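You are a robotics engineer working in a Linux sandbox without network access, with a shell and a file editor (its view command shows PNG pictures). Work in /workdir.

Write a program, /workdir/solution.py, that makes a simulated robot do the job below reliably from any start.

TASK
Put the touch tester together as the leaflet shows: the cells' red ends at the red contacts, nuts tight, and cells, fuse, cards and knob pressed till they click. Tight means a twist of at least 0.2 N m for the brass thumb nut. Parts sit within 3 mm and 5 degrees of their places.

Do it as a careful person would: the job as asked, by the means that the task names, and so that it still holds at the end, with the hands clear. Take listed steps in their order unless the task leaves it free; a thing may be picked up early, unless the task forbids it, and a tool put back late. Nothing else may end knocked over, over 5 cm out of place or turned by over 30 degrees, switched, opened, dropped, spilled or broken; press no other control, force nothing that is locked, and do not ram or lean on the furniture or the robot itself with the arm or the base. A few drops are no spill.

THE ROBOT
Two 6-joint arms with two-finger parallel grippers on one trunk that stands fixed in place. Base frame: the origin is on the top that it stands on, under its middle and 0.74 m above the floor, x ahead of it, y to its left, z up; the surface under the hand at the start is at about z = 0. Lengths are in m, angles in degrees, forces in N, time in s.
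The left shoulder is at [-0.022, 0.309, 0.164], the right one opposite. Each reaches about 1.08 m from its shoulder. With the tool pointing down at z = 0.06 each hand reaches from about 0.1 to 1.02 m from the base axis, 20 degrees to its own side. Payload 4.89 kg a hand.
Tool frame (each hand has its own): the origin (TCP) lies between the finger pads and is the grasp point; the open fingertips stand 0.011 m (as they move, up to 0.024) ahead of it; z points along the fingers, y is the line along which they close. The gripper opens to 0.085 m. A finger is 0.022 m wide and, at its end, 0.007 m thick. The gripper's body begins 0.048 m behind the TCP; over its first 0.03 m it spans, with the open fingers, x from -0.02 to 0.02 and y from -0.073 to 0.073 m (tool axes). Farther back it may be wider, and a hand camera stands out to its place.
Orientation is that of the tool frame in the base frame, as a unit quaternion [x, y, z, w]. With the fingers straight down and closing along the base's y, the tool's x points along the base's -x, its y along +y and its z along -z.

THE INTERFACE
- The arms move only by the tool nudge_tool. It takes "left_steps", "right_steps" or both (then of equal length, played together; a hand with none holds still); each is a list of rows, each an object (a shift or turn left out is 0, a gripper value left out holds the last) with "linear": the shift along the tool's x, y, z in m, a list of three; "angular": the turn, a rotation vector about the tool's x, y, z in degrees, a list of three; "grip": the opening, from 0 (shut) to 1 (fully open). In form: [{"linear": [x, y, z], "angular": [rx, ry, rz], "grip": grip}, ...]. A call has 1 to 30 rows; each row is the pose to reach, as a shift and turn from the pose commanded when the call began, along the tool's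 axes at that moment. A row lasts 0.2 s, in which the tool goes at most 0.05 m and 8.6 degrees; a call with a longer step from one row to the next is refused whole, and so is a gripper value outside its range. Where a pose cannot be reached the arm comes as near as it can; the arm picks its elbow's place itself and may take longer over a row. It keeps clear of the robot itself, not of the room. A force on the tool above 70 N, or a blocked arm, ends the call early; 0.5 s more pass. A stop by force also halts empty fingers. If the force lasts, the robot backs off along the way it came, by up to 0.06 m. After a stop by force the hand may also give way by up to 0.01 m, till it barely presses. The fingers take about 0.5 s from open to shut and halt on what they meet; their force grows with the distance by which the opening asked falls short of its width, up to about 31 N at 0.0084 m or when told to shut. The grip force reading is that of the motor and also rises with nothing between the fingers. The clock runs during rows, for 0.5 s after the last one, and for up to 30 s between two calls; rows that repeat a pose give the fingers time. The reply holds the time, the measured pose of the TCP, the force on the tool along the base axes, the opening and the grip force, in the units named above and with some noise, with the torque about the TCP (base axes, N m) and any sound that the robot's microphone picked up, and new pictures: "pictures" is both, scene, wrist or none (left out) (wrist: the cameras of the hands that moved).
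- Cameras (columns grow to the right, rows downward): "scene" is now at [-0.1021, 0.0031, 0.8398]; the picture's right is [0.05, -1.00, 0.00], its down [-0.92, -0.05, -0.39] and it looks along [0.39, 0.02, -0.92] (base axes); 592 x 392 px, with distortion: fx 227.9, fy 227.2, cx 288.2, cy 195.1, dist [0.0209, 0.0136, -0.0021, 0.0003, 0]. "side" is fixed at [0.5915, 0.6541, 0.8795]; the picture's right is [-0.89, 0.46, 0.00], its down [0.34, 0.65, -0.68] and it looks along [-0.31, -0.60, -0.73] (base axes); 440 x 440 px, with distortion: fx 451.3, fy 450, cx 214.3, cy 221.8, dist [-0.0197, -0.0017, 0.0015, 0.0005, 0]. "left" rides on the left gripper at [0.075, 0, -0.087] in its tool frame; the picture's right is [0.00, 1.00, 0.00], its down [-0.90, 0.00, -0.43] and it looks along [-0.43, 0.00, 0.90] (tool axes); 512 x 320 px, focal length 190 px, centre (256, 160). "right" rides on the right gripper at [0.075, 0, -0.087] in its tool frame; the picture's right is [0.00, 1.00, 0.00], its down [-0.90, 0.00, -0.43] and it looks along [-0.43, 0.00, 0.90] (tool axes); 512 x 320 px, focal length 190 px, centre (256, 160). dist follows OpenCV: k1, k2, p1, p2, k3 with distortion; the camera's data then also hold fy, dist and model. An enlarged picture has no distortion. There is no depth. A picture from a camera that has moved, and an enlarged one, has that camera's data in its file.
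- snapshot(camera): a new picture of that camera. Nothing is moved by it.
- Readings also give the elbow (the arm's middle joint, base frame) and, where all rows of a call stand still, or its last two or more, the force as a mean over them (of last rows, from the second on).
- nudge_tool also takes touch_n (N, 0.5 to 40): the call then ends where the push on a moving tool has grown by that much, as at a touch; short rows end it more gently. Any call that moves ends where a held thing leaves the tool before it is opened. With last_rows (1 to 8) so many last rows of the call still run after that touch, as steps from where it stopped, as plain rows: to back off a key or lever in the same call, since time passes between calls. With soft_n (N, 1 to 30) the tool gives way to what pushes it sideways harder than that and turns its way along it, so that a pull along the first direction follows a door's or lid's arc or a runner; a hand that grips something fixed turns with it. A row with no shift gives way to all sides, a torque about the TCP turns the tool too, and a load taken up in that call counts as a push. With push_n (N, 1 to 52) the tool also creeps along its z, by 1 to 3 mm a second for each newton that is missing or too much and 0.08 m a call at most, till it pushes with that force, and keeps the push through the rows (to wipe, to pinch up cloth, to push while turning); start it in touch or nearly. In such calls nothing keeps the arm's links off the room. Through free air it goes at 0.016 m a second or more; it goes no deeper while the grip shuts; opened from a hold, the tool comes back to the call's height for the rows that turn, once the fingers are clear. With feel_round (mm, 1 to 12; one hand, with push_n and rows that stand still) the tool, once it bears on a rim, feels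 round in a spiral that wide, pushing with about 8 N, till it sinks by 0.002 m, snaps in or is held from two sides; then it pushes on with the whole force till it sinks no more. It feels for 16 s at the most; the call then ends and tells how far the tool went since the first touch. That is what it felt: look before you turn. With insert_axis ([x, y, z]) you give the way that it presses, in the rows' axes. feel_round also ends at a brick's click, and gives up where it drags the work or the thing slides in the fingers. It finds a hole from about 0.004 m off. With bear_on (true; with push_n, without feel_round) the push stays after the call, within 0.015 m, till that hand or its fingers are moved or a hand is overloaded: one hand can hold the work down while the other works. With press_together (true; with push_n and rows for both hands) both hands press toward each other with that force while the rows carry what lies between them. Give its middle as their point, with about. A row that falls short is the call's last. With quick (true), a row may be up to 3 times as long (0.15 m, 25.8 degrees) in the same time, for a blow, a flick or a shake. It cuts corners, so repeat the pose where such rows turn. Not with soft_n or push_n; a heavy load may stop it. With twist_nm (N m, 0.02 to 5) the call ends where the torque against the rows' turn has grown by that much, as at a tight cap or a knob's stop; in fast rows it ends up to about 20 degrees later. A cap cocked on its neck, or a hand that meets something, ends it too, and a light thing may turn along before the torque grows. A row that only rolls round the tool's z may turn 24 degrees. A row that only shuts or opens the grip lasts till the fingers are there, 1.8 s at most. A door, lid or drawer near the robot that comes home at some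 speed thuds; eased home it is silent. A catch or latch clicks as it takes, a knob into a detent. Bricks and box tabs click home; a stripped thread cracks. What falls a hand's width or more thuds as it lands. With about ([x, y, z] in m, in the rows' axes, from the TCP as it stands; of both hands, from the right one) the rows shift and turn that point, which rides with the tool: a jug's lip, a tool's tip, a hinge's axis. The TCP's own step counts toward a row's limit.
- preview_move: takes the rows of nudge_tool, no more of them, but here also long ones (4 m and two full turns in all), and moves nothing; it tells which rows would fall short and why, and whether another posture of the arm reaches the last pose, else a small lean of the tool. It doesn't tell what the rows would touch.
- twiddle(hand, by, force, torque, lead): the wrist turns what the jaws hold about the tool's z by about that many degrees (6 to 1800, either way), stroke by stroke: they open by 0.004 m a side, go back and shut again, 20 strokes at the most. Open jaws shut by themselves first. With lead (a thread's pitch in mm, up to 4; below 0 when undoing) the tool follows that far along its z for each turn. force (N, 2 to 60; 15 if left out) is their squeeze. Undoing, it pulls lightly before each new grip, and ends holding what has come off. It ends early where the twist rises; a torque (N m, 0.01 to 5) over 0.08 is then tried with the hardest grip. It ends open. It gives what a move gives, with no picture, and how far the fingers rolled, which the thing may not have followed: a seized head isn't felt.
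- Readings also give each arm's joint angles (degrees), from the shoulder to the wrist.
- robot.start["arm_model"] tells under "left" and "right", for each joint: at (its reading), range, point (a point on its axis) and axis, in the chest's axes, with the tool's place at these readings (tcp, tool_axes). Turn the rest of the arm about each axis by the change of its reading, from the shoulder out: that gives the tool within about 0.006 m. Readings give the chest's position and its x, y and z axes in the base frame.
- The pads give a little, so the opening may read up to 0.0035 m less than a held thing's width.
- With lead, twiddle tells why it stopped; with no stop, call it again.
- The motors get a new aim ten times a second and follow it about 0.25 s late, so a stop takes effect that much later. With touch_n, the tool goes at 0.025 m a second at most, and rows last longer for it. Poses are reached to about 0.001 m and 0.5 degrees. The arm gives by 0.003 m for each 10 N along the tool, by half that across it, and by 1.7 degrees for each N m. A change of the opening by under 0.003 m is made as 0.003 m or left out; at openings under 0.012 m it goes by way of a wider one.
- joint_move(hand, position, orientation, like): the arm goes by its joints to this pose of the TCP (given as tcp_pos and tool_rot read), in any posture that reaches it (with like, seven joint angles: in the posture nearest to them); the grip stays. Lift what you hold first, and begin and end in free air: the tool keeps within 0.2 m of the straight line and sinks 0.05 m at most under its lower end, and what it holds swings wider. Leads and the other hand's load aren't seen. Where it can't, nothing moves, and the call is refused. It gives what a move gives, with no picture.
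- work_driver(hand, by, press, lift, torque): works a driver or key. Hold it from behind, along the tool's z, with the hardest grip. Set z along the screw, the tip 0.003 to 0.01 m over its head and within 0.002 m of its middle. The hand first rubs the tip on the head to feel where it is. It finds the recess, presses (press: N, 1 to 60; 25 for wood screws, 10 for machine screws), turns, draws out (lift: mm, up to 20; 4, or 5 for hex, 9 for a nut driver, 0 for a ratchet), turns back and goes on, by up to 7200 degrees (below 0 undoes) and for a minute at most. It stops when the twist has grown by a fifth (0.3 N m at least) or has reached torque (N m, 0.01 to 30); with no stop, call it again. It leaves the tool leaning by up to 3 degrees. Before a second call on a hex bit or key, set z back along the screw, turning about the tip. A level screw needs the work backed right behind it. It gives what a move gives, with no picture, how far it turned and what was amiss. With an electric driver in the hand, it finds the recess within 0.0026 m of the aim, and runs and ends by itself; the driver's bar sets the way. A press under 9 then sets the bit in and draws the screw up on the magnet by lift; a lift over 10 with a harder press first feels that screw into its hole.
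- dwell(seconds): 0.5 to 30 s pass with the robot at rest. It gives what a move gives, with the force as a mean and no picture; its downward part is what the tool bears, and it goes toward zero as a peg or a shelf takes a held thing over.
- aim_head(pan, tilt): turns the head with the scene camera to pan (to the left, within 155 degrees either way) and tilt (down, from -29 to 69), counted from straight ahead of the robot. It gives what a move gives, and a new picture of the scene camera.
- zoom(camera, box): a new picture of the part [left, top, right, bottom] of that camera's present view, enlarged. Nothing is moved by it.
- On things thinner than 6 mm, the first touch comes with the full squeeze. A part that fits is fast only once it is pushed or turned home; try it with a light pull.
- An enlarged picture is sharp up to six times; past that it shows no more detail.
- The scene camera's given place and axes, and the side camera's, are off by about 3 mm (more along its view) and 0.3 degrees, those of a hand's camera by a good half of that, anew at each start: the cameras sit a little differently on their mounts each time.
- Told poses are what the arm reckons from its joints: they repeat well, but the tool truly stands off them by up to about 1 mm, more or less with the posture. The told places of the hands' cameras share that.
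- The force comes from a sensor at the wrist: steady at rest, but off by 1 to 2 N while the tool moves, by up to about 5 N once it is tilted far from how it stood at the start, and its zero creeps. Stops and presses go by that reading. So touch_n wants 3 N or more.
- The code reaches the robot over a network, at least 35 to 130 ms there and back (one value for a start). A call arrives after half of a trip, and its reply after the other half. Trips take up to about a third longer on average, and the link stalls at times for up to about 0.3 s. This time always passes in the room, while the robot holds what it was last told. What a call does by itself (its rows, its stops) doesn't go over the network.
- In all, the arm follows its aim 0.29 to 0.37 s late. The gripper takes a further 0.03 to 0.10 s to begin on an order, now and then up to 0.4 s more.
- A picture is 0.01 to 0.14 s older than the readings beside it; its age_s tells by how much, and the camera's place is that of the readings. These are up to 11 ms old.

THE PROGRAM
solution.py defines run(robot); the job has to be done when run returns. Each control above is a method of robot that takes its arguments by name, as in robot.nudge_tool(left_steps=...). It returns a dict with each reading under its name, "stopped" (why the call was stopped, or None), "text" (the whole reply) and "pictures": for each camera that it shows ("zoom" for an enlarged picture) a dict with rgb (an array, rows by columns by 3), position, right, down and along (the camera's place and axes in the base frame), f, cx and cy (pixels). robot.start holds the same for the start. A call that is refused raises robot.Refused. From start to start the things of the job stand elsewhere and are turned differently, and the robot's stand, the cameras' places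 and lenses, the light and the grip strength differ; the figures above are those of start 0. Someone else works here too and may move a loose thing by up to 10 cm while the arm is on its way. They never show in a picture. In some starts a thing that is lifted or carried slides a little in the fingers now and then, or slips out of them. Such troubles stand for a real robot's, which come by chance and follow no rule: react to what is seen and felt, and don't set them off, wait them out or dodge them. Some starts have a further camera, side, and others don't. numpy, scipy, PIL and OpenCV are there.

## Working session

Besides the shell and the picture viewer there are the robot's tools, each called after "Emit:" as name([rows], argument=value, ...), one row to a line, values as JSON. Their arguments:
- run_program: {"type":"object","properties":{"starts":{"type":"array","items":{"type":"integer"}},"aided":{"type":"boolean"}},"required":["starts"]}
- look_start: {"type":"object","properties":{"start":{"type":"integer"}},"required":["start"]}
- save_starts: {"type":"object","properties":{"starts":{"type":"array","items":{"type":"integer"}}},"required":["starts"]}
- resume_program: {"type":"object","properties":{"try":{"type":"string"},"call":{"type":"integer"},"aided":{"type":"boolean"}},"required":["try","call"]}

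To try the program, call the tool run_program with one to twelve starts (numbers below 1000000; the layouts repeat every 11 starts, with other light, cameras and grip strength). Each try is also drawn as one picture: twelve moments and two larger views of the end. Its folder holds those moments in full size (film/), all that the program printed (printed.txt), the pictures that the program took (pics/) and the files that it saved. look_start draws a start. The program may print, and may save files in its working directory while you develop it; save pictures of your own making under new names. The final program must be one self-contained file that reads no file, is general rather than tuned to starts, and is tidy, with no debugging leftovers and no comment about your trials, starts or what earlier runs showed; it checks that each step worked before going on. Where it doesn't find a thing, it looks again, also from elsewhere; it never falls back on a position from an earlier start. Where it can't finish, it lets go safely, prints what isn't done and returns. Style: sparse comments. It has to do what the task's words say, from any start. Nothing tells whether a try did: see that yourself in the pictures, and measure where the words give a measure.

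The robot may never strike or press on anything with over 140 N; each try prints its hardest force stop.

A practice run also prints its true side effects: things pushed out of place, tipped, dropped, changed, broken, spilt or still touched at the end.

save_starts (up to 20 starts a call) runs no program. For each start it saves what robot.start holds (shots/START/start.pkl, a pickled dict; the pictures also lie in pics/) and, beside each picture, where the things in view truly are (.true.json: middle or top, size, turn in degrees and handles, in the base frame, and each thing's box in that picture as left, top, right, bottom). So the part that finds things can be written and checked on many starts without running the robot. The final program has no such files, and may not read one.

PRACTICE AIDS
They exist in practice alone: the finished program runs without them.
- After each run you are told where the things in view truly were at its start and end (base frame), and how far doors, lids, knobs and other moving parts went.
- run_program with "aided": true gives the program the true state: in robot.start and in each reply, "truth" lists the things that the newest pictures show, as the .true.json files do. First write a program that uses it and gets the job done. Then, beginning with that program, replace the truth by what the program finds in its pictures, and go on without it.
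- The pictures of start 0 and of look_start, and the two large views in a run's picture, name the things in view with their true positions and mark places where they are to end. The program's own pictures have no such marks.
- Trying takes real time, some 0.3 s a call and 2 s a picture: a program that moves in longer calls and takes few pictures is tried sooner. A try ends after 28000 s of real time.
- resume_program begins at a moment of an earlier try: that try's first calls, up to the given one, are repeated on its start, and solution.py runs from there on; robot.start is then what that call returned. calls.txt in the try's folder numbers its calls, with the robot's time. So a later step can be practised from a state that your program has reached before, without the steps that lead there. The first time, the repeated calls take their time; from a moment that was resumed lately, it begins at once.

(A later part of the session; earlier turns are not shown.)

```bash
cd /workdir; cat src/h_job.py; cat build.sh; cat exp/full.py exp/dev.py exp/trace.py exp/rec.py exp/chance.py exp/drop.py exp/sub.py
```

```text
# ---------------------------------------------------------------- the assembly

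STEPS = [("board", BOARD_SEAT), *[("cell", at(x, y, 21)) for x, y in CELL_BAYS], ("fuse", at(0, -52, 10)),
         ("cover", COVER_SEAT), *[("nut", at(x, y, DECK)) for x, y in STUDS],
         *[(colour + " card", at(x, 30, 20)) for colour, x in zip(CARD_COLOURS, SLOTS)], ("knob", at(*SHAFT, 41))]
ROUNDS = 16
TWIST = 0.3


class Job(Hands):
    def __init__(self, robot):
        super().__init__(robot)
        self.chassis = self.worker = None
        self.unsure, self.pending = False, list(STEPS)

    def members(self):
        return [self.chassis] + [thing for thing in self.room.things if thing.seat is not None]

    def face(self):
        """The part by which the tester is recognised."""
        return next((thing for thing in self.members() if thing.kind.name == "cover"), self.chassis)

    def move_tester(self, T):
        change = T @ inv(self.face().T)
        for thing in self.members():
            thing.T = change @ thing.T

    def planner(self, thing, seat):
        return Planner(self.arms, thing, self.chassis.T @ seat, self.tried)

    def fetch(self, thing, seat):
        """Returns the arm that holds the part ready, or None if it was laid down for a better grip."""
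        plans = self.planner(thing, seat).plans()
        if not plans:
            thing.doubts += 1
            raise Setback(f"the {thing.kind.name} cannot be gripped where it lies")
        plan = plans[0]
        self.take(plan.arm, thing, plan.grip, plan.take)
        if plan.staging:
            self.lay_down(plan.arm, itertools.chain([plan.put], self.planner(thing, seat).berths(plan.arm, plan.grip)))
            return None
        if plan.meeting:
            self.pass_on(plan.arm, plan.meeting)
            return plan.arm.other
        return plan.arm

    def regard(self, arm, thing, seat, *subjects):
        """A picture of a part's seat and the tester round it."""
        points = apply(self.chassis.T @ seat, thing.kind.shape.middle * (1, 1, 0) + ring(0, 0, thing.kind.reach + 0.035, 0, 8))
        return self.behold(arm, points, self.chassis, self.face(), *subjects)

    def register(self, views):
        """Sees exactly where the tester stands."""
        face = self.face()
        slack = (3, 3, 1.0 if len(views) > 1 else 0.05, 0.1, 0.1, 1)
        T, score = max((fit(views, face.kind.shape, face.T, slack, width) for width in (4, 9)), key=lambda f: f[1])
        if score < 0.35:
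            self.unsure = True
            raise Setback("the tester is no longer where it was")
        self.move_tester(T)

    def find_tester(self):
        face, rest = self.face(), [t for t in self.room.things if t not in self.members()]
        for _ in range(3):
            arm = self.nearer(face.middle)[0]
            views = self.close_views(arm, face.middle, 0.27, arm.overview)
            for mark, T in locate(views, face.kind, rest, lambda p: math.dist(p[:2], face.middle[:2]) < 0.25, 2)[:1]:
                if mark > 0.2:
                    self.move_tester(flat(T[:3, 3] * (1, 1, 0) + EZ * face.T[2, 3], heading(T[:3, 0])))
                    self.room.add(self.chassis, views)
                    self.unsure = False
                    return
            self.move_tester(self.search(face.kind, None, rest))
        raise Impasse("the tester cannot be made out")

    def aim_at(self, arm, way, seat):
        """Brings the load over the tester and looks past it at its seat."""
        thing, views = arm.load[0], []
        how, level = fitting(thing), frame(-EZ, way.T[:3, 0])
        for aside in (*how.asides, (0, 0)):
            spot = shifted(way.T, EZ * how.hover + level[:, :2] @ aside * MM)
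            if len(views) < 2 and arm.go(spot):
                still_held(arm)
                views.append(self.regard(arm, thing, seat))
        if not views:
            raise Setback(f"there is no way to the seat of the {thing.kind.name}")
        self.register(views)
        if thing.kind.name in PIN_ENDS:
            T, score = fit(views, PIN_ENDS[thing.kind.name], self.chassis.T @ seat, (1.5, 1.5, 0.5, 0, 0, 0), 5)
            return inv(self.chassis.T) @ T if score > 0.4 and gap(T, self.chassis.T @ seat)[0] < 2 * MM else seat
        return seat

    def insert(self, arm, place):
        """Lowers the load into its seat; False if it came down on something else."""
        thing = arm.load[0]
        how = fitting(thing)
        if not arm.go(shifted(place @ inv(arm.load[1]), EZ * how.hover)):
            raise Setback(f"there is no way to the seat of the {thing.kind.name}")
        arm.line(shifted(arm.aim, EZ * min(0.0, how.entry + 0.02 - how.hover)), 0.008, hold=1)
        self.gauge(arm)
        goal, arm.sounds = place @ inv(arm.load[1]), ""
        aim = arm.sink(goal, how.entry + np.array([0.014, 0.009, 0.004]))
        arm.line(shifted(aim, -EZ * 0.004), 0.0015, hold=1, touch_n=how.push)
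        if how.inside < arm.T[2, 3] - goal[2, 3] < how.entry + 0.004 and arm.grasp.holds(arm):
            arm.play([arm.aim] * 4, push_n=how.push + 2, feel_round=3, insert_axis=(-arm.aim[2, :3]).tolist())
        still_held(arm)
        if arm.T[2, 3] - goal[2, 3] > how.inside:
            arm.line(shifted(arm.aim, EZ * (goal[2, 3] + how.hover - arm.aim[2, 3])), 0.006)
            return False
        return True

    def deliver(self, arm, seat):
        """Puts the load into its seat and lets go, or else lays it down again."""
        thing = arm.load[0]
        self.use(arm)
        for _ in range(3):
            way = self.planner(thing, seat).put(arm, arm.grasp)
            if not way:
                break
            turn = pose(R=(inv(self.chassis.T @ seat) @ way.part)[:3, :3])
            exact = self.aim_at(arm, way, seat)
            if self.insert(arm, self.chassis.T @ exact @ turn):
                self.let_go(arm, way.opening)
                thing.seat, thing.T, thing.clicked = seat, self.chassis.T @ exact, "snap" in arm.sounds
                arm.line(shifted(arm.aim, EZ * 0.035), 0.008)
                self.worker = arm
                return thing
        self.lay_down(arm, self.planner(thing, seat).berths(arm, arm.grasp))
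        raise Setback(f"the {thing.kind.name} would not go into its seat")

    def observe(self, thing, views):
        """Where a part stands, as a pose in its seat's frame; None if it is not seen there."""
        kind = thing.kind
        screens = [[s for s in view.screens if s[1] is not thing.T] for view in views]
        if thing is not self.face():
            self.register(views)
        for view, others in zip(views, screens):
            view.screens = others + [(t.kind.shape, t.T) for t in {self.face()} - {thing}]
        seat, aside = self.chassis.T @ thing.seat, 2.0 if len(views) > 1 else 0.6
        T, score = max((refine(views, kind, shifted(seat, EZ * z), (aside, aside, 5, 2, 2, 5), 1.5 * MM)
                        for z in (0.0, fitting(thing).inside * 0.7)), key=lambda f: f[1])
        return inv(seat) @ T if score > 0.25 and shows(views, kind, T) else None

    def sits(self, thing, seat):
        """Whether a part stands in its seat, if not yet all the way down."""
        how, place = fitting(thing), inv(self.chassis.T @ seat) @ thing.T
        turned = min(gap(place, turn)[1] for turn in how.turns) if thing.kind.axis is None else \
            angle(place[:3, :3] @ thing.kind.axis, thing.kind.axis)
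        return np.linalg.norm(place[:2, 3]) < 3 * MM and -3 * MM < place[2, 3] < how.inside + 1 * MM and \
            turned < min(8, 200 * MM / thing.kind.reach)

    def doubt(self, thing):
        """Takes a part for loose again, to be looked at first."""
        thing.seat, thing.doubts = None, -2
        raise Setback(f"the {thing.kind.name} does not seem to sit in its seat")

    def press(self, thing):
        """Presses a part home with shut fingers until it has clicked."""
        how, name = fitting(thing), thing.kind.name
        options = [(way.cost + grip.cost + 30 * (arm is not self.worker), arm, shifted(way.T, -EZ * 2 * MM))
                   for grip in grips((EY, [-EZ], (0, 0, how.top / MM + 2), 0, 0, 0), tilts=(0, 15, -15, 28))
                   for arm in self.arms if (way := reach(arm, thing, grip, thing.T @ turns(EZ, range(0, 360, 15)), 0.04, True))]
        for _, arm, goal in sorted(options, key=lambda o: o[0])[:6]:
            self.use(arm).fingers(0)
            if arm.go(shifted(goal, EZ * 0.04), [goal]):
                break
        else:
            raise Setback(f"there is no way to press the {name}")
        self.worker, arm.sounds, goal = arm, "", inv(thing.T) @ goal
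        self.register([self.regard(arm, thing, thing.seat)])
        goal = thing.T @ goal
        aim = arm.sink(goal, (0.028, 0.02))

        def feel_top():
            arm.line(shifted(aim, -EZ * 0.005), 0.001, hold=1, touch_n=4)
            return arm.T[2, 3] - goal[2, 3]

        height = feel_top()
        standing = -3.5 * MM < height < how.inside + 3 * MM
        for firm in (False, True, True) if standing else ():
            arm.line(shifted(aim, -EZ * 0.016), 0.002, touch_n=40)
            if firm:
                arm.play([arm.aim] * 12, push_n=52)
            thing.clicked |= "snap" in arm.sounds
            arm.line(shifted(aim, EZ * (arm.T[2, 3] - goal[2, 3] + 0.006)), 0.005)
            height = feel_top()
            if thing.clicked and height < 1.8 * MM:
                break
        arm.line(shifted(aim, EZ * 0.04), 0.008)
        self.height = height
        if not standing or height < -3.5 * MM:
            thing.misses += height < 0
            self.doubt(thing)
        if height > 2.2 * MM:
            raise Setback(f"the {name} has not clicked home")

    def sweeps(self, thing):
        """Arms, upright tool poses on a nut's axis and the degrees that they can roll from there, the best first."""
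        centre = apply(self.chassis.T @ thing.seat, (0, 0, (4 + tip(25.4)) * MM))
        poses = pose(centre, DOWN) @ turns(EZ, range(0, 360, 15))
        options = []
        for arm in self.arms:
            q = arm.chain.solve(poses)
            if np.isfinite(q).all():
                gaps = np.minimum(arm.own_gaps(q, 40, None, arm.other.at_home) + 0.004,
                                  arm.room_gaps(q, 40, skip=self.members(), pads=False) - 0.008)
                gaps[~within_limits(q)] = -1
                for start, stroke in itertools.product(range(24), (10, 6, 3)):
                    window = np.arange(start - 3, start + stroke + 3) % 24
                    if gaps[window].min() > 0 and np.abs(np.diff(q[window, 5])).max() < 20:
                        worth = stroke + 100 * min(gaps[window].min(), 0.03) + 3 * (arm is self.worker)
                        options.append((worth - 0.002 * abs(q[window, 5].mean()), arm, poses[start], 15 * stroke))
        return [option[1:] for option in sorted(options, key=lambda o: -o[0])]

    def tighten(self, thing):
        """Runs a nut down its stud and tightens it."""
        for arm, start, stroke in self.sweeps(thing)[:8]:
            self.use(arm).fingers(36)
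            if arm.go(shifted(start, EZ * 0.035), [start]):
                break
        else:
            raise Setback("there is no room to turn the nut")
        self.worker, start, firm = arm, inv(self.chassis.T) @ start, False
        for _ in range(14 + 2400 // stroke * (stroke < 150)):
            views = []
            for roll in (min(stroke, 90), 0):
                arm.roll_to(shifted(self.chassis.T @ start, EZ * 0.035) @ pose(R=rot(EZ * roll)))
                views.append(self.regard(arm, thing, thing.seat))
            place = self.observe(thing, views)
            if place is None:
                self.doubt(thing)
            self.height = place[2, 3]
            if firm and place[2, 3] < 1.8 * MM:
                return
            goal = shifted(self.chassis.T @ start, self.chassis.T[:3, :3] @ np.clip(place[:3, 3], (-1, -1, 0), (1, 1, 0.007)))
            arm.line(arm.sink(goal, (0.025, 0.018)), 0.004, hold=1, touch_n=6)
            text = arm.call("twiddle", hand=arm.name, by=900 if stroke == 150 else stroke, torque=TWIST, lead=1.0)["text"]
            rolled = re.search(r"fingers rolled: *(-?[\d.]+)", text)
            firm = "rose to the torque" in text and rolled is not None and float(rolled[1]) < 30
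            arm.aim = arm.T.copy()
            arm.line(shifted(arm.aim, EZ * 0.03), 0.008, width=36)
        raise Setback("the nut has not come tight on the cover")

    def finish(self, thing):
        if fitting(thing).top:
            self.press(thing)
        elif thing.kind.name == "nut":
            self.tighten(thing)
        elif self.worker:
            place = self.observe(thing, [self.regard(self.worker, thing, thing.seat)])
            if place is None or np.linalg.norm(place[:3, 3]) > 2.8 * MM or gap(place, np.eye(4))[1] > 2.5:
                self.doubt(thing)

    def recover(self):
        """Notes what has left the fingers."""
        for arm in self.arms:
            arm.pause()
            if arm.load and not arm.grasp.holds(arm):
                thing, held = arm.load
                self.last_seen[thing.kind.name] = apply(arm.T @ held, thing.kind.shape.middle)
                arm.load = None

    def place(self, name, seat):
        """Gets a part into its seat and returns it; None if it has only been brought nearer to that."""
        arm = next((a for a in self.arms if a.load), None)
        if arm is None:
            thing = self.find(name, [shifted(self.chassis.T @ seat, EZ * z) for z in (0.002, 0.006)])
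            if self.sits(thing, seat):
                thing.seat, thing.T, self.worker = seat, self.chassis.T @ seat, None
                return thing
            arm = self.fetch(thing, seat)
        return arm and self.deliver(arm, seat)

    def install(self, name, seat):
        self.tried.clear()
        for _ in range(ROUNDS):
            try:
                if self.unsure:
                    self.find_tester()
                thing = next((t for t in self.room.things if t.seat is seat), None) or self.place(name, seat)
                if thing:
                    return self.finish(thing)
            except Setback as setback:
                print(f"Trying again: {setback}.")
                self.recover()
        raise Impasse(f"the {name} could not be fitted")

    def assemble(self):
        self.prepare()
        self.survey()
        self.chassis = self.find("chassis")
        while self.pending:
            self.install(*self.pending[0])
            self.pending.pop(0)

    def withdraw(self):
        """Lets go of anything still held and takes both hands away."""
        self.recover()
        for arm in self.arms * 2:
            try:
                if arm.load:
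                    self.lay_down(arm, self.planner(arm.load[0], np.eye(4)).berths(arm, arm.grasp))
                self.park(arm)
            except Setback as setback:
                print(f"In leaving: {setback}.")
                self.recover()


def run(robot):
    job = Job(robot)
    try:
        job.assemble()
    except (Impasse, Setback, robot.Refused) as trouble:
        print(f"Stopped: {trouble}. Not fitted: {', '.join(name for name, _ in job.pending)}.")
    job.withdraw()
#!/bin/sh
# build.sh [extra files]  -> solution.py
cat src/[a-z]_*.py "$@" > solution.py && python -c "import ast;ast.parse(open('solution.py').read())" && wc -l solution.py

_run = run; _init = Job.__init__; _install = Job.install
def __init__(self, robot): _init(self, robot); self.spy = robot; Job.me = self
Job.__init__ = __init__
def install(self, name, seat):
    k = len(STEPS) - len(self.pending); print('##', k, name); _install(self, name, seat); save_state(self, 's%d' % (k + 1))
Job.install = install
def run(robot):
    import io, contextlib, traceback
    spy = Spy(robot); spy.echo = True; t0 = time.time()
    class Log:
        f = open('log.txt', 'w'); short = []
        def write(s, x):
            s.f.write(x); s.f.flush()
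            if x.startswith(('Trying', 'Stopped', 'In leaving')): s.short.append(x[:110])
        def flush(s): pass
    with contextlib.redirect_stdout(Log()):
        try: _run(spy)
        except Exception: print('Stopped CRASH ' + traceback.format_exc()[-90:]); print(traceback.format_exc())
    pickle.dump(EVENTS, open('events.pkl', 'wb'))
    print('left', len(Job.me.pending), 'setbacks', len(Log.short), 'real', round(time.time() - t0), [x[:60] for x in Log.short if x.startswith('Stopped')])


import pickle, os, time
class Spy:
    """dev wrapper: counts calls, optional echo"""
    def __init__(self, robot, first=0):
        self.r, self.n, self.echo, self.start, self.Refused, self.last = robot, first, False, robot.start, robot.Refused, robot.start
    def __getattr__(self, name):
        f = getattr(self.r, name)
        def g(**k):
            try: r = f(**k)
            except self.Refused as x:
                print('refused', name, x); raise
            self.n += 1
            if 'truth' in r: self.truth = r['truth']
            if name == 'preview_move':
                if 'every row is in reach' not in r['text']: print('preview:', r['text'][:160].replace('\n', ' '))
            elif name != 'zoom':
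                self.last = r
                extra = [l for l in r['text'].split('\n') if not l.startswith(('t:', 'left_', 'right_', 'left joints', 'right joints', 'chest', 'head pan'))]
                extra = [l for l in extra if 'as much as was asked' not in l]
                if extra and (self.echo or r['stopped']): print('  [%d]' % self.n, name, '|', ' / '.join(extra)[:500])
            return r
        return g
def save_state(b, name):
    st = dict(n=b.spy.n, room=(b.room.mat, b.room.wall, b.room.cartons, b.room.leaflet),
              things=[(t.kind.name, t.T, t.seat) for t in b.room.things],
              arms=[dict(correction=a.correction, mount=a.mount, mat=a.mat, aim=a.aim) for a in b.arms],
              extra={k: v for k, v in vars(b).items() if isinstance(v, (int, float))})
    pickle.dump(st, open(name + '.st', 'wb'))
    print('==', name, b.spy.n)
def load_state(cls, robot, path):
    st = pickle.load(open(path, 'rb')); spy = Spy(robot, st['n'])
    class R: pass
    base = pickle.load(open('/workdir/shots/0/start.pkl', 'rb'))
    spy.start = {**base, **{k: v for k, v in robot.start.items() if k not in ('pictures',)}}
    b = cls(spy); b.spy = spy
    b.room.mat, b.room.wall, b.room.cartons, b.room.leaflet = st['room']; b.room.chart([])
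    for n, T, seat in st['things']:
        t = Thing(KINDS[n], T); t.seat = seat; b.room.add(t, [])
    for a, d in zip(b.arms, st['arms']):
        vars(a).update(d)
        if gap(a.aim, a.T)[0] > 0.0015: a.aim = a.T.copy()
    vars(b).update(st['extra'])
    return b
def ps(T): return '%s %s' % ((T[:3, 3] * 1000).round(1), rotvec(T[:3, :3]).round(1))
TN={'cover':'tester cover','chassis':'touch tester chassis','board':'main board','cell':'cell','nut':'brass thumb nut','knob':'round knob','fuse':'fuse'}
def tr(b, name):
    return [((np.array(t['centre']) * 1000).round(1).tolist(), round(t.get('yaw', 0), 1), t.get('tilt')) for t in getattr(b.spy, 'truth', []) if t['name'] == TN.get(name, name.replace(' card', ' model card'))]

def rel(arm, goal): return '%s F %s' % (((arm.T[:3, 3] - goal[:3, 3]) * 1000).round(1), np.round(arm.force, 1))
def wrap(cls, name, after):
    f = getattr(cls, name)
    def g(self, *a, **k):
        pre = self.face().T.copy() if name == 'register' else None
        r = f(self, *a, **k); s = after(self, r, *a, **({'pre': pre} if pre is not None else {}))
        if s: print(s)
        return r
    setattr(cls, name, g)
def err(b, t):
    c = [np.array(x[0]) for x in tr(b, t.kind.name)]
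    return min(((t.middle * 1000 - x).round(1) for x in c), key=np.linalg.norm) if c else '?'
def _sink(self, r, goal, h): self.goal = goal
wrap(Arm, 'sink', _sink)
wrap(Job, 'inspect', lambda b, r, t, arm, *a: f' [{b.spy.n}] inspect {t.kind.name} {arm.name} {r} {ps(t.T)} err {err(b, t)}')
wrap(Job, 'search', lambda b, r, kind, *a: f' [{b.spy.n}] search {kind.name} {(apply(r, kind.shape.middle) * 1000).round()} up {r[2, :3].round(2)} true {tr(b, kind.name)}')
def _gauge(b, r, arm):
    t = arm.load[0]; t.T = arm.T @ arm.load[1]; c = apply(arm.load[1], arm.grasp.centre) - apply(inv(arm.grasp.T), arm.grasp.centre)
    return f' [{b.spy.n}] gauge {r:.2f} slide {(c * 1000).round(1)} {rotvec((arm.load[1] @ arm.grasp.T)[:3, :3]).round(1)} err {err(b, t)}'
wrap(Job, 'gauge', _gauge)
wrap(Job, 'take', lambda b, r, arm, t, grip, way: f' [{b.spy.n}] took {arm.name} w{grip.width}/{arm.width:.1f} lean {lean(way.T):.0f} c{way.cost:.0f}')
wrap(Job, 'lay_down', lambda b, r, arm, w: f' [{b.spy.n}] laid down at {(arm.T[:2, 3] * 1000).round()}')
wrap(Job, 'pass_on', lambda b, r, arm, g: f' [{b.spy.n}] passed w{arm.other.width:.1f}')
wrap(Job, 'register', lambda b, r, v, pre: gap(pre, b.face().T)[0] > 0.0009 and f' [{b.spy.n}] unit moved {ps(inv(pre) @ b.face().T)}')
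wrap(Job, 'insert', lambda b, r, arm, place: f' [{b.spy.n}] insert {r} touch {arm.touch} end {rel(arm, arm.goal)} {arm.sounds}')
wrap(Job, 'press', lambda b, r, t: f' [{b.spy.n}] pressed {b.worker.name} h {b.height * 1000:.1f} clicked {t.clicked}')
wrap(Job, 'observe', lambda b, r, t, v: f' [{b.spy.n}] observe {r is not None and ps(r)}')
def state(robot, path):
    b = load_state(Job, robot, path); b.chassis = [t for t in b.room.things if t.kind.name == 'chassis'][0]
    for t in b.room.things:
        if t.seat is not None: t.seat = min((s for n, s in STEPS if n == t.kind.name), key=lambda s: np.abs(s - t.seat).sum())
    return b
def steps(b, ks):
    for k in ks:
        print('##', k, STEPS[k][0]); b.install(*STEPS[k]); save_state(b, 's%d' % (k + 1))

_line = Arm.line
def line(self, goal, *a, **k):
    r = _line(self, goal, *a, **k)
    if k.get('touch_n') and hasattr(self, 'goal'): self.touch = rel(self, self.goal)
    return r
Arm.line = line
wrap(Job, 'aim_at', lambda b, r, arm, way, seat: r is not seat and f' [{b.spy.n}] pin at {ps(inv(seat) @ r)}')
_rec = Job.recover
def recover(b):
    _rec(b); print('   (touch', [getattr(a, 'touch', '') for a in b.arms], 'w', [round(a.width, 1) for a in b.arms], ')')
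Job.recover = recover

import sys
EVENTS = []; DEPTH = [0]
def tagged(f, name):
    def g(w):
        s = f(w); s.tag = (name, w); return s
    return g
gripper_shape, finger_shape = tagged(gripper_shape, 'gripper_shape'), tagged(finger_shape, 'finger_shape')
for _k, _v in list(globals().items()):
    if isinstance(_v, Shape): _v.tag = _k
for _k, _v in KINDS.items():
    if not hasattr(_v.standing, 'tag'): _v.standing.tag = 'KINDS["%s"].standing' % _k
for _k, _v in PIN_ENDS.items(): _v.tag = 'PIN_ENDS["%s"]' % _k
_picture = Arm.picture
def picture(self, *boxes):
    v = _picture(self, *boxes); n = self.robot.n
    v.calls, v.arm, v.width = list(range(n - len(boxes) + 1, n + 1)), self, self.width; return v
Arm.picture = picture
def pack(x):
    if isinstance(x, View): return dict(view=x.calls, T=x.T, tool=x.tool, bars=x.bars, mat=x.arm.mat, arm=x.arm.name, width=x.width, screens=pack(x.screens))
    if isinstance(x, Shape): return dict(shape=getattr(x, 'tag', None))
    if isinstance(x, Kind): return dict(kind=x.name)
    if isinstance(x, Thing): return dict(thing=x.kind.name, T=x.T.copy(), seat=x.seat)
    if isinstance(x, (list, tuple)): return [pack(y) for y in x]
    if isinstance(x, dict): return {k: pack(y) for k, y in x.items()}
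    return None if callable(x) else x
def recorded(f):
    def g(*a, **k):
        DEPTH[0] += 1
        try: r = f(*a, **k)
        finally: DEPTH[0] -= 1
        fr = sys._getframe(1)
        while fr.f_code.co_name.startswith('<'): fr = fr.f_back
        if not DEPTH[0] and fr.f_code.co_name != 'calibrate':
            spy = Job.me.spy
            EVENTS.append(dict(n=spy.n, by=fr.f_code.co_name, f=f.__name__, a=pack(a), k=pack(k), r=r,
                               truth=[(t['name'], t['centre'], t.get('yaw')) for t in getattr(spy, 'truth', [])]))
        return r
    return g
fit, refine, locate = recorded(fit), recorded(refine), recorded(locate)
SALT=1; CHANCE=dict(board=1,cell=1,fuse=1,cover=1,nut=1,card=0.6,knob=1)

DROPS = dict(rng=None, left=None, done=collections.Counter())
_close = Job.close_on
def close_on(self, arm, thing, grip):
    _close(self, arm, thing, grip); name = thing.kind.name.split()[-1]; step = len(self.pending)
    if DROPS['rng'] is None: DROPS['rng'] = np.random.default_rng(int(np.asarray(self.spy.start['pictures']['scene']['rgb']).sum()) + SALT)
    r = DROPS['rng']; DROPS['left'] = None
    if DROPS['done'][step] < 1 and r.random() < CHANCE.get(name, 0): DROPS['left'] = int(r.integers(8, 44)); DROPS['name'] = name; DROPS['step'] = step
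    else: DROPS['done'][step] += 1
Job.close_on = close_on
_play = Arm.play
def play(self, poses, width=None, **o):
    if not self.load or DROPS['left'] is None or o or width is not None: return _play(self, poses, width, **o)
    k = DROPS['left']
    if k >= len(poses) or k > 26: DROPS['left'] = max(0, k - len(poses)); return _play(self, poses, width, **o)
    DROPS['left'] = None; DROPS['done'][DROPS['step']] += 1
    part = (list(poses) + [poses[-1]] * 2)[:k + 2]; rows = self.rows(part)
    for row in rows[k:]: row['grip'] = min(1, (self.width + 9) / 85)
    self.call('nudge_tool', **{self.name + '_steps': rows}); self.aim = part[-1].copy()
    print('FORCED DROP', DROPS['name'], (self.T[:3, 3] * 1000).round()); self.fingers(0)
    return 'forced drop'
Arm.play = play
_install0 = Job.install
def install(self, name, seat):
    try: _install0(self, name, seat)
    except Impasse as x:
        print('Stopped SKIP', name, x, tr(self, name)); DROPS.setdefault('failed', []).append(name); save_state(self, 'f%d' % len(self.pending))
        self.last_seen.pop(name, None)
        for t in self.room.things:
            if t.kind.name == name and t.seat is None: t.doubts += 5 * (t.doubts != 0)
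        if name in ('board', 'cover'): raise
Job.install = install
import glob as _g
def _p(f): return _g.glob('/workdir/src/'+f.replace('src/','')+'*')[0]
def sub(f,a,b,n=1):
    f=_p(f); s=open(f).read()
    if a not in s: print('!!! NOT FOUND',f,a[:70]); return
    open(f,'w').write(s.replace(a,b,n))
def between(f,a,b,new):
    f=_p(f); s=open(f).read()
    if a not in s or (b and b not in s[s.index(a):]): print('!!! NOT FOUND',f,a[:70]); return
    i=s.index(a); j=s.index(b,i) if b else len(s); open(f,'w').write(s[:i]+new+s[j:])
A,P,K,C,D,E_,F,G,H='a_','b_parts.py','b_partskinds','c_','d_','e_','f_','g_','h_'
```

```bash
cd /workdir; grep -n "##\|observe\|twiddle" runs/034_start59/log.txt | cut -c1-330 | sed -n 1,200p | awk 'NR>8 && NR<42'; ls -t exp | head -8; cat exp/e41.py
```

```text
99: [617] observe [-0.5  0.7 -4.1] [-0.1  0.3 -0.3]
100:  [621] twiddle | fingers rolled: 900.0 / strokes: 6
101: [626] observe [-0.1  1.  -4.1] [-0.   0.4 -2.2]
102:  [630] twiddle | fingers rolled: 900.0 / strokes: 6
103: [635] observe [-0.2  0.4 -4. ] [-0.1  0.1 -3.5]
104:  [639] twiddle | fingers rolled: 900.0 / strokes: 6
105: [644] observe [-0.7  1.1 -4.3] [-0.4  0.4 -5.1]
106:  [648] twiddle | fingers rolled: 900.0 / strokes: 6
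107: [653] observe [-1.1  0.8 -4.2] [-0.1  0.3  4.7]
108:  [657] twiddle | fingers rolled: 900.0 / strokes: 6
109: [662] observe [-1.5  0.4 -4.5] [-0.3  0.7  2.9]
110:  [666] twiddle | fingers rolled: 900.0 / strokes: 6
111: [671] observe [-0.9  0.4 -3.9] [0.2 0.3 2.1]
112:  [675] twiddle | fingers rolled: 900.0 / strokes: 6
113: [680] observe [-1.3  0.4 -4.3] [-0.   0.4  1.5]
114:  [684] twiddle | fingers rolled: 900.0 / strokes: 6
115: [689] observe [-0.6  0.8 -4. ] [0.1 0.3 2.5]
116:  [693] twiddle | fingers rolled: 900.0 / strokes: 6
117: [698] observe [-0.5  1.  -3.7] [0.1 0.2 2.6]
118:  [702] twiddle | fingers rolled: 900.0 / strokes: 6
119: [707] observe [-0.5  1.  -4. ] [0.1 0.2 1.9]
120:  [711] twiddle | fingers rolled: 900.0 / strokes: 6
121: [716] observe [-1.4  0.8 -4.3] [-0.2  0.4  2.2]
122:  [720] twiddle | fingers rolled: 900.0 / strokes: 6
123: [725] observe [-1.5  0.4 -4.3] [-0.1  0.5  2.5]
124:  [729] twiddle | fingers rolled: 900.0 / strokes: 6
125: [734] observe [-0.7  0.7 -4.1] [0.1 0.2 2.3]
126:  [738] twiddle | fingers rolled: 900.0 / strokes: 6
129: [749] observe [-0.9  0.7 -4.3] [-0.3  0.3  2.8]
130:  [753] twiddle | fingers rolled: 900.0 / strokes: 6
131: [758] observe [-1.2  0.1 -4.3] [-0.1  0.3  2.8]
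132:  [762] twiddle | fingers rolled: 900.0 / strokes: 6
133: [767] observe [-1.   0.4 -4.3] [-0.3  0.5  2.5]
t4.py
e41.py
e40.py
q4.py
q1.py
t2.py
chance.py
trace.py

def run(robot):
    b = state(robot, '/workdir/runs/034_start57/s3.st'); spy = b.spy; C = b.chassis.T
    t = b.find('fuse'); how = fitting(t); arm = b.arms[1]
    def truth():
        arm.look(t.bounds(0.03)); c, yaw, tilt = tr(b, 'fuse')[0]
        return '%s yaw %.0f tilt %s' % ((apply(inv(C), np.array(c) * MM) * 1000).round(), yaw, tilt)
    def snap():
        T = t.T; k = np.argmax(np.abs(T[2, :3])); R = rot(np.degrees(np.cross(T[:3, k] * np.sign(T[2, k]), EZ))) @ T[:3, :3]
        t.T = pose(t.middle * (1, 1, 0) + EZ * (0.0103 if t.middle[2] > 0.007 else 0.0023) - R @ t.kind.shape.middle, R)
    def drag(shift, turn, force, tilt=0):
        b.inspect(t, arm); snap(); before = truth(); top = apply(t.T, np.array([0, 0, 13.7]) * MM) + EZ * 2.3 * MM
        R = t.T[:3, :3]; gs = [Grip(R.T @ rot(EZ * a) @ EY, -R[2], apply(inv(t.T), top + EZ * 2 * MM) / MM, 0, 0, 0, tilt) for a in range(0, 360, 15)]
        way = min(filter(None, (reach(arm, t, g, [t.T], 0.04, True) for g in gs)), key=lambda w: w.cost, default=None)
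        if not way: print('no way'); return
        goal = shifted(way.T, -EZ * 2 * MM); arm.fingers(0); arm.go(shifted(goal, EZ * 0.04), [goal])
        aim = arm.sink(goal, (0.02, 0.012)); arm.line(shifted(aim, -EZ * 0.004), 0.001, hold=1, touch_n=3); h = arm.T[2, 3] - goal[2, 3]
        start = shifted(pose(arm.T[:3, 3], arm.aim[:3, :3]), -EZ * force * 0.3 * MM); arm.line(start, hold=1); f0 = arm.force.copy()
        end = shifted(pose(top, rot(EZ * turn)) @ pose(-top) @ start, C[:3, :3] @ np.array([*shift, 0]) * MM)
        arm.line(end, 0.003, hold=1); f1 = arm.force.copy()
        arm.line(shifted(arm.aim, EZ * 0.05), 0.008)
        t.T = shifted(pose(top, rot(EZ * turn)) @ pose(-top) @ t.T, C[:3, :3] @ np.array([*shift, 0]) * MM)
        print('DRAG', shift, turn, force, tilt, 'h %.1f' % (h * 1000), f0.round(1), f1.round(1), before, '->', truth())
    drag((12, 0), 0, 4); drag((-12, 0), 30, 8)
    b.inspect(t, arm)
    g = next(g for g in how.grips if g.width == 19 and reach(arm, t, g, [t.T], RISE) and lean(t.T @ g.T) < 3)
    b.take(arm, t, g, reach(arm, t, g, [t.T], RISE))
    best = None
    for yaw in (90, 270):
        P = C @ flat(np.array([0, -17, 8]) * MM, yaw); T = P @ shifted(how.lying, -apply(how.lying, t.kind.shape.middle) * (1, 1, 0))
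        best = best or reach(arm, t, g, T @ how.turns, RISE)
    arm.go(shifted(best.T, EZ * RISE), [best.T]); aim = arm.sink(best.T, (0.03, 0.02)); arm.line(shifted(aim, EZ * 0.001), 0.003, hold=1, touch_n=4); b.let_go(arm, 26); b.lift(arm)
    drag((15, 0), 0, 3); drag((-15, 0), 0, 6); drag((0, 0), 45, 6); drag((10, 0), 45, 6, 20)
    for depth, play in ((0.0, 7), (0.7, 7), (0.7, 3), (1.5, 3)):
        b.inspect(t, arm); before = truth(); T = t.T.copy(); z = apply(T, t.kind.shape.middle)[2]
        k = np.argmax(np.abs(T[2, :3])); R = rot(np.degrees(np.cross(T[:3, k] * np.sign(T[2, k]), EZ))) @ T[:3, :3]
        t.T = pose(t.middle * (1, 1, 0) + EZ * 0.0103 - R @ t.kind.shape.middle, R)
        g, way = min(((g, w) for g in how.grips if g.width == 19.85 and lean(t.T @ g.T) < 3 and (w := reach(arm, t, g, [t.T], RISE))), key=lambda p: p[1].cost, default=(None, None))
        if not g: print('no blade grip'); break
        arm.fingers(19.85 + 2 * play); arm.go(shifted(way.T, EZ * RISE), [way.T]); goal = shifted(way.T, -EZ * depth * MM)
        aim = arm.sink(goal, (0.042, 0.034)); arm.line(aim, 0.004, hold=1, touch_n=6); arm.fingers(0); w, f = arm.width, arm.force.copy()
        arm.line(shifted(aim, EZ * 0.015), 0.005, hold=1); w2, up = arm.width, truth()
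        arm.line(shifted(aim, EZ * 0.002), 0.005, hold=1, touch_n=4); arm.fingers(27); arm.line(shifted(aim, EZ * 0.05), 0.008)
        print('BLADE', depth, play, 'z est %.1f' % (z * 1000), 'w', round(w, 1), round(w2, 1), f.round(1), before, '->', up)
```

```bash
cd /workdir; cat exp/q4.py; cat exp/t2.py; cat t2.sh; cat exp/t4.py | head -60
```

```text
# q4.py state kind attitude where n : share of random resting poses that have no plan
exec(open('/workdir/exp/off.py').read())
state,name,att,where,n=sys.argv[1:6]; room,arms=stateworld(state)
for a in arms: a.T=a.aim=a.home.copy()
ch=[t for t in room.things if t.kind.name=='chassis'][0]; kind=KINDS[name]; seat=[s for k,s in STEPS if k==name][0]
for t in [t for t in room.things if t.kind is kind and t.seat is None][:1]: room.remove(t)
rng=np.random.default_rng(1); res=[]; t0=time.time(); bad=[]
while len(res)<int(n) and time.time()-t0<170:
    T=flat((0,0,0),rng.uniform(0,360))@kind.grounded(eval(att)); T=shifted(T,-apply(T,kind.shape.middle)*(1,1,0))
    if where=='mat': p=np.array([rng.uniform(0,0.47),rng.uniform(-0.6,0.6),0])
    else: p=apply(ch.T,np.array([rng.uniform(-100,100),rng.uniform(-85,85),39.1 if where=='cover' else 8])*MM)
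    T=shifted(T,p); pts=apply(T,np.vstack([kind.shape.points,kind.probes[kind.colours&MAT==0]]))
    if room.distance(np.vstack([pts+EZ*z*MM for z in (0.3,4,6.5,8.5,12,20)]),(Room.TABLE,Room.RESTS) if where!='mat' else (Room.TABLE,)).min()<0: continue
    if where=='mat' and min(math.dist(p[:2],f[:2]) for f in room.feet)<0.075+kind.reach: continue
    t=Thing(kind,T); room.add(t); P=Planner(arms,t,ch.T@seat,collections.Counter()).plans(); room.remove(t)
    res.append('none' if not P else ('stage' if P[0].put else 'dump') if P[0].staging else 'pass' if P[0].meeting else 'direct')
    if not P: bad.append(((apply(inv(ch.T),t.middle) if where!='mat' else t.middle)[:2]*1000).round().astype(int).tolist())
print(name,att,where,dict(collections.Counter(res)),'%.1fs'%((time.time()-t0)/int(n)),bad[:14])
# t2.py RUNPREFIX kindword part parts [search] : replays recorded inspections/searches against the truth; bad or lying ones go to v/mPART.png
exec(open(os.environ.get('OFF','/workdir/exp/off.py')).read()) if (os:=__import__('os')) else 0
import collections as co
runs=sorted(d.split('/')[-1] for d in glob.glob('/workdir/runs/'+sys.argv[1]+'*') if os.path.exists(d+'/events.pkl'))[int(sys.argv[3])::int(sys.argv[4])]
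by='search' if 'search' in sys.argv else 'inspect'; ims=[]; stats=[]
for run in runs:
    E=events(run); seen=co.Counter(); done=set()
    for i,e in enumerate(E):
        if e['f']!='locate' or e['by']!=by or e['n'] in done: continue
        name=e['a'][1]['kind']; done.add(e['n'])
        if not any(w in name for w in sys.argv[2].split(',')): continue
        cs=[np.array(t[1]) for t in e['truth'] if t[0]==TN.get(name,name.replace(' card',' model card'))]
        key=(name,str([(c*100).round() for c in cs])); seen[key]+=1
        if seen[key]>2: continue
        a=args(run,e); views,kind,known=a[:3]; t0=time.time()
        if 'expect' in globals():
            for v in views: expect(v,known)
        if by=='inspect':
            T0=unpack(E[i-1]['a'][2],{}); m0=apply(T0,kind.shape.middle); floor=a[5]
            if not cs or min(np.linalg.norm(c-m0) for c in cs)>0.035: continue
            near=lambda p: math.dist(p[:2],m0[:2])<kind.reach+0.025
            found=[sighting(views,kind,T0),*locate(views,kind,known,near,2,floor)]
            if any(x['n']==e['n'] and x['k'].get('tumbled') for x in E) or max(m for m,_ in found)<0.3: found+=locate(views,kind,known,near,2,floor,tumbled=True)
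            mark,T=max(found,key=lambda s:s[0]); ok=mark>0.22 and shows(views,kind,T); tol=2.5
        else:
            found=[s for f,t in ((0,False),(0.025,False),(0.012,True)) for s in locate(views,kind,known,lambda p:p[0]<0.5,4,f,t)]
            mark,T=max(found,key=lambda s:s[0],default=(0,np.eye(4))); ok=mark>0.15; tol=12
        err=min([np.linalg.norm(apply(T,kind.shape.middle)-c)*1000 for c in cs],default=-1); stats.append((mark,err))
        bad=not ok or err>tol or err<0
        if bad or (T[2,2]<0.9 and 'all' in sys.argv):
            print(run[2:],e['n'],name,'BAD' if bad else '','mark %.2f'%mark,ok,'err %.1f'%err,[(c*1000).round().tolist() for c in cs],T[2,:3].round(1),'%.0fs'%(time.time()-t0),flush=True)
            c=min(cs,key=lambda c:np.linalg.norm(c-T[:3,3])) if cs else T[:3,3]
            for v in facing(views,c,0.02,1):
                im=overlay(v,[(kind.shape,T)]); x,y=np.clip(v.project(c),0,v.size).astype(int); h=int(1.5*kind.reach*v.f/math.dist(v.eye,c))
                im=cv2.resize(np.pad(im,((h,h),(h,h),(0,0)))[y:y+2*h,x:x+2*h],(200,200)); cv2.putText(im,f'{run[-2:]} {e["n"]} {mark:.2f}',(2,12),0,0.45,(0,255,0)); ims.append(im)
s=np.array(stats); print(len(s),'median mark %.2f err %.2f'%tuple(np.median(s,axis=0)))
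pickle.dump(ims,open('/tmp/ims%s.pkl'%sys.argv[3],'wb'))
(python exp/t2.py $1 $2 0 2 $3 $4 > /tmp/q0 2>&1 & python exp/t2.py $1 $2 1 2 $3 $4 > /tmp/q1 2>&1; wait); cat /tmp/q0 /tmp/q1
python -c "
exec(open('/workdir/exp/off.py').read())
ims=sum([pickle.load(open('/tmp/ims%d.pkl'%k,'rb')) for k in (0,1)],[])
if ims: show(ims,8,1.0)"
exec(open('/workdir/exp/off.py').read())
run='034_start59'
for e in events(run):
    if e['n']==582 and e['f']=='locate':
        a=args(run,e); views,kind=a[:2]
        print(a[4:],e['k'])
        _s=sighting
        def sighting(v,k,T,*r):
            m,U=_s(v,k,T,*r); print('   from',ps(T),'->',round(m,2),ps(U)); return m,U
        print([(round(m,2),ps(T)) for m,T in locate(views,kind,a[2],lambda p:math.dist(p[:2],(0.454,0.035))<0.04,*a[4:],**e['k'])])
        sighting(views,kind,at(454,35,14,HEADLONG)); sighting=_s
```

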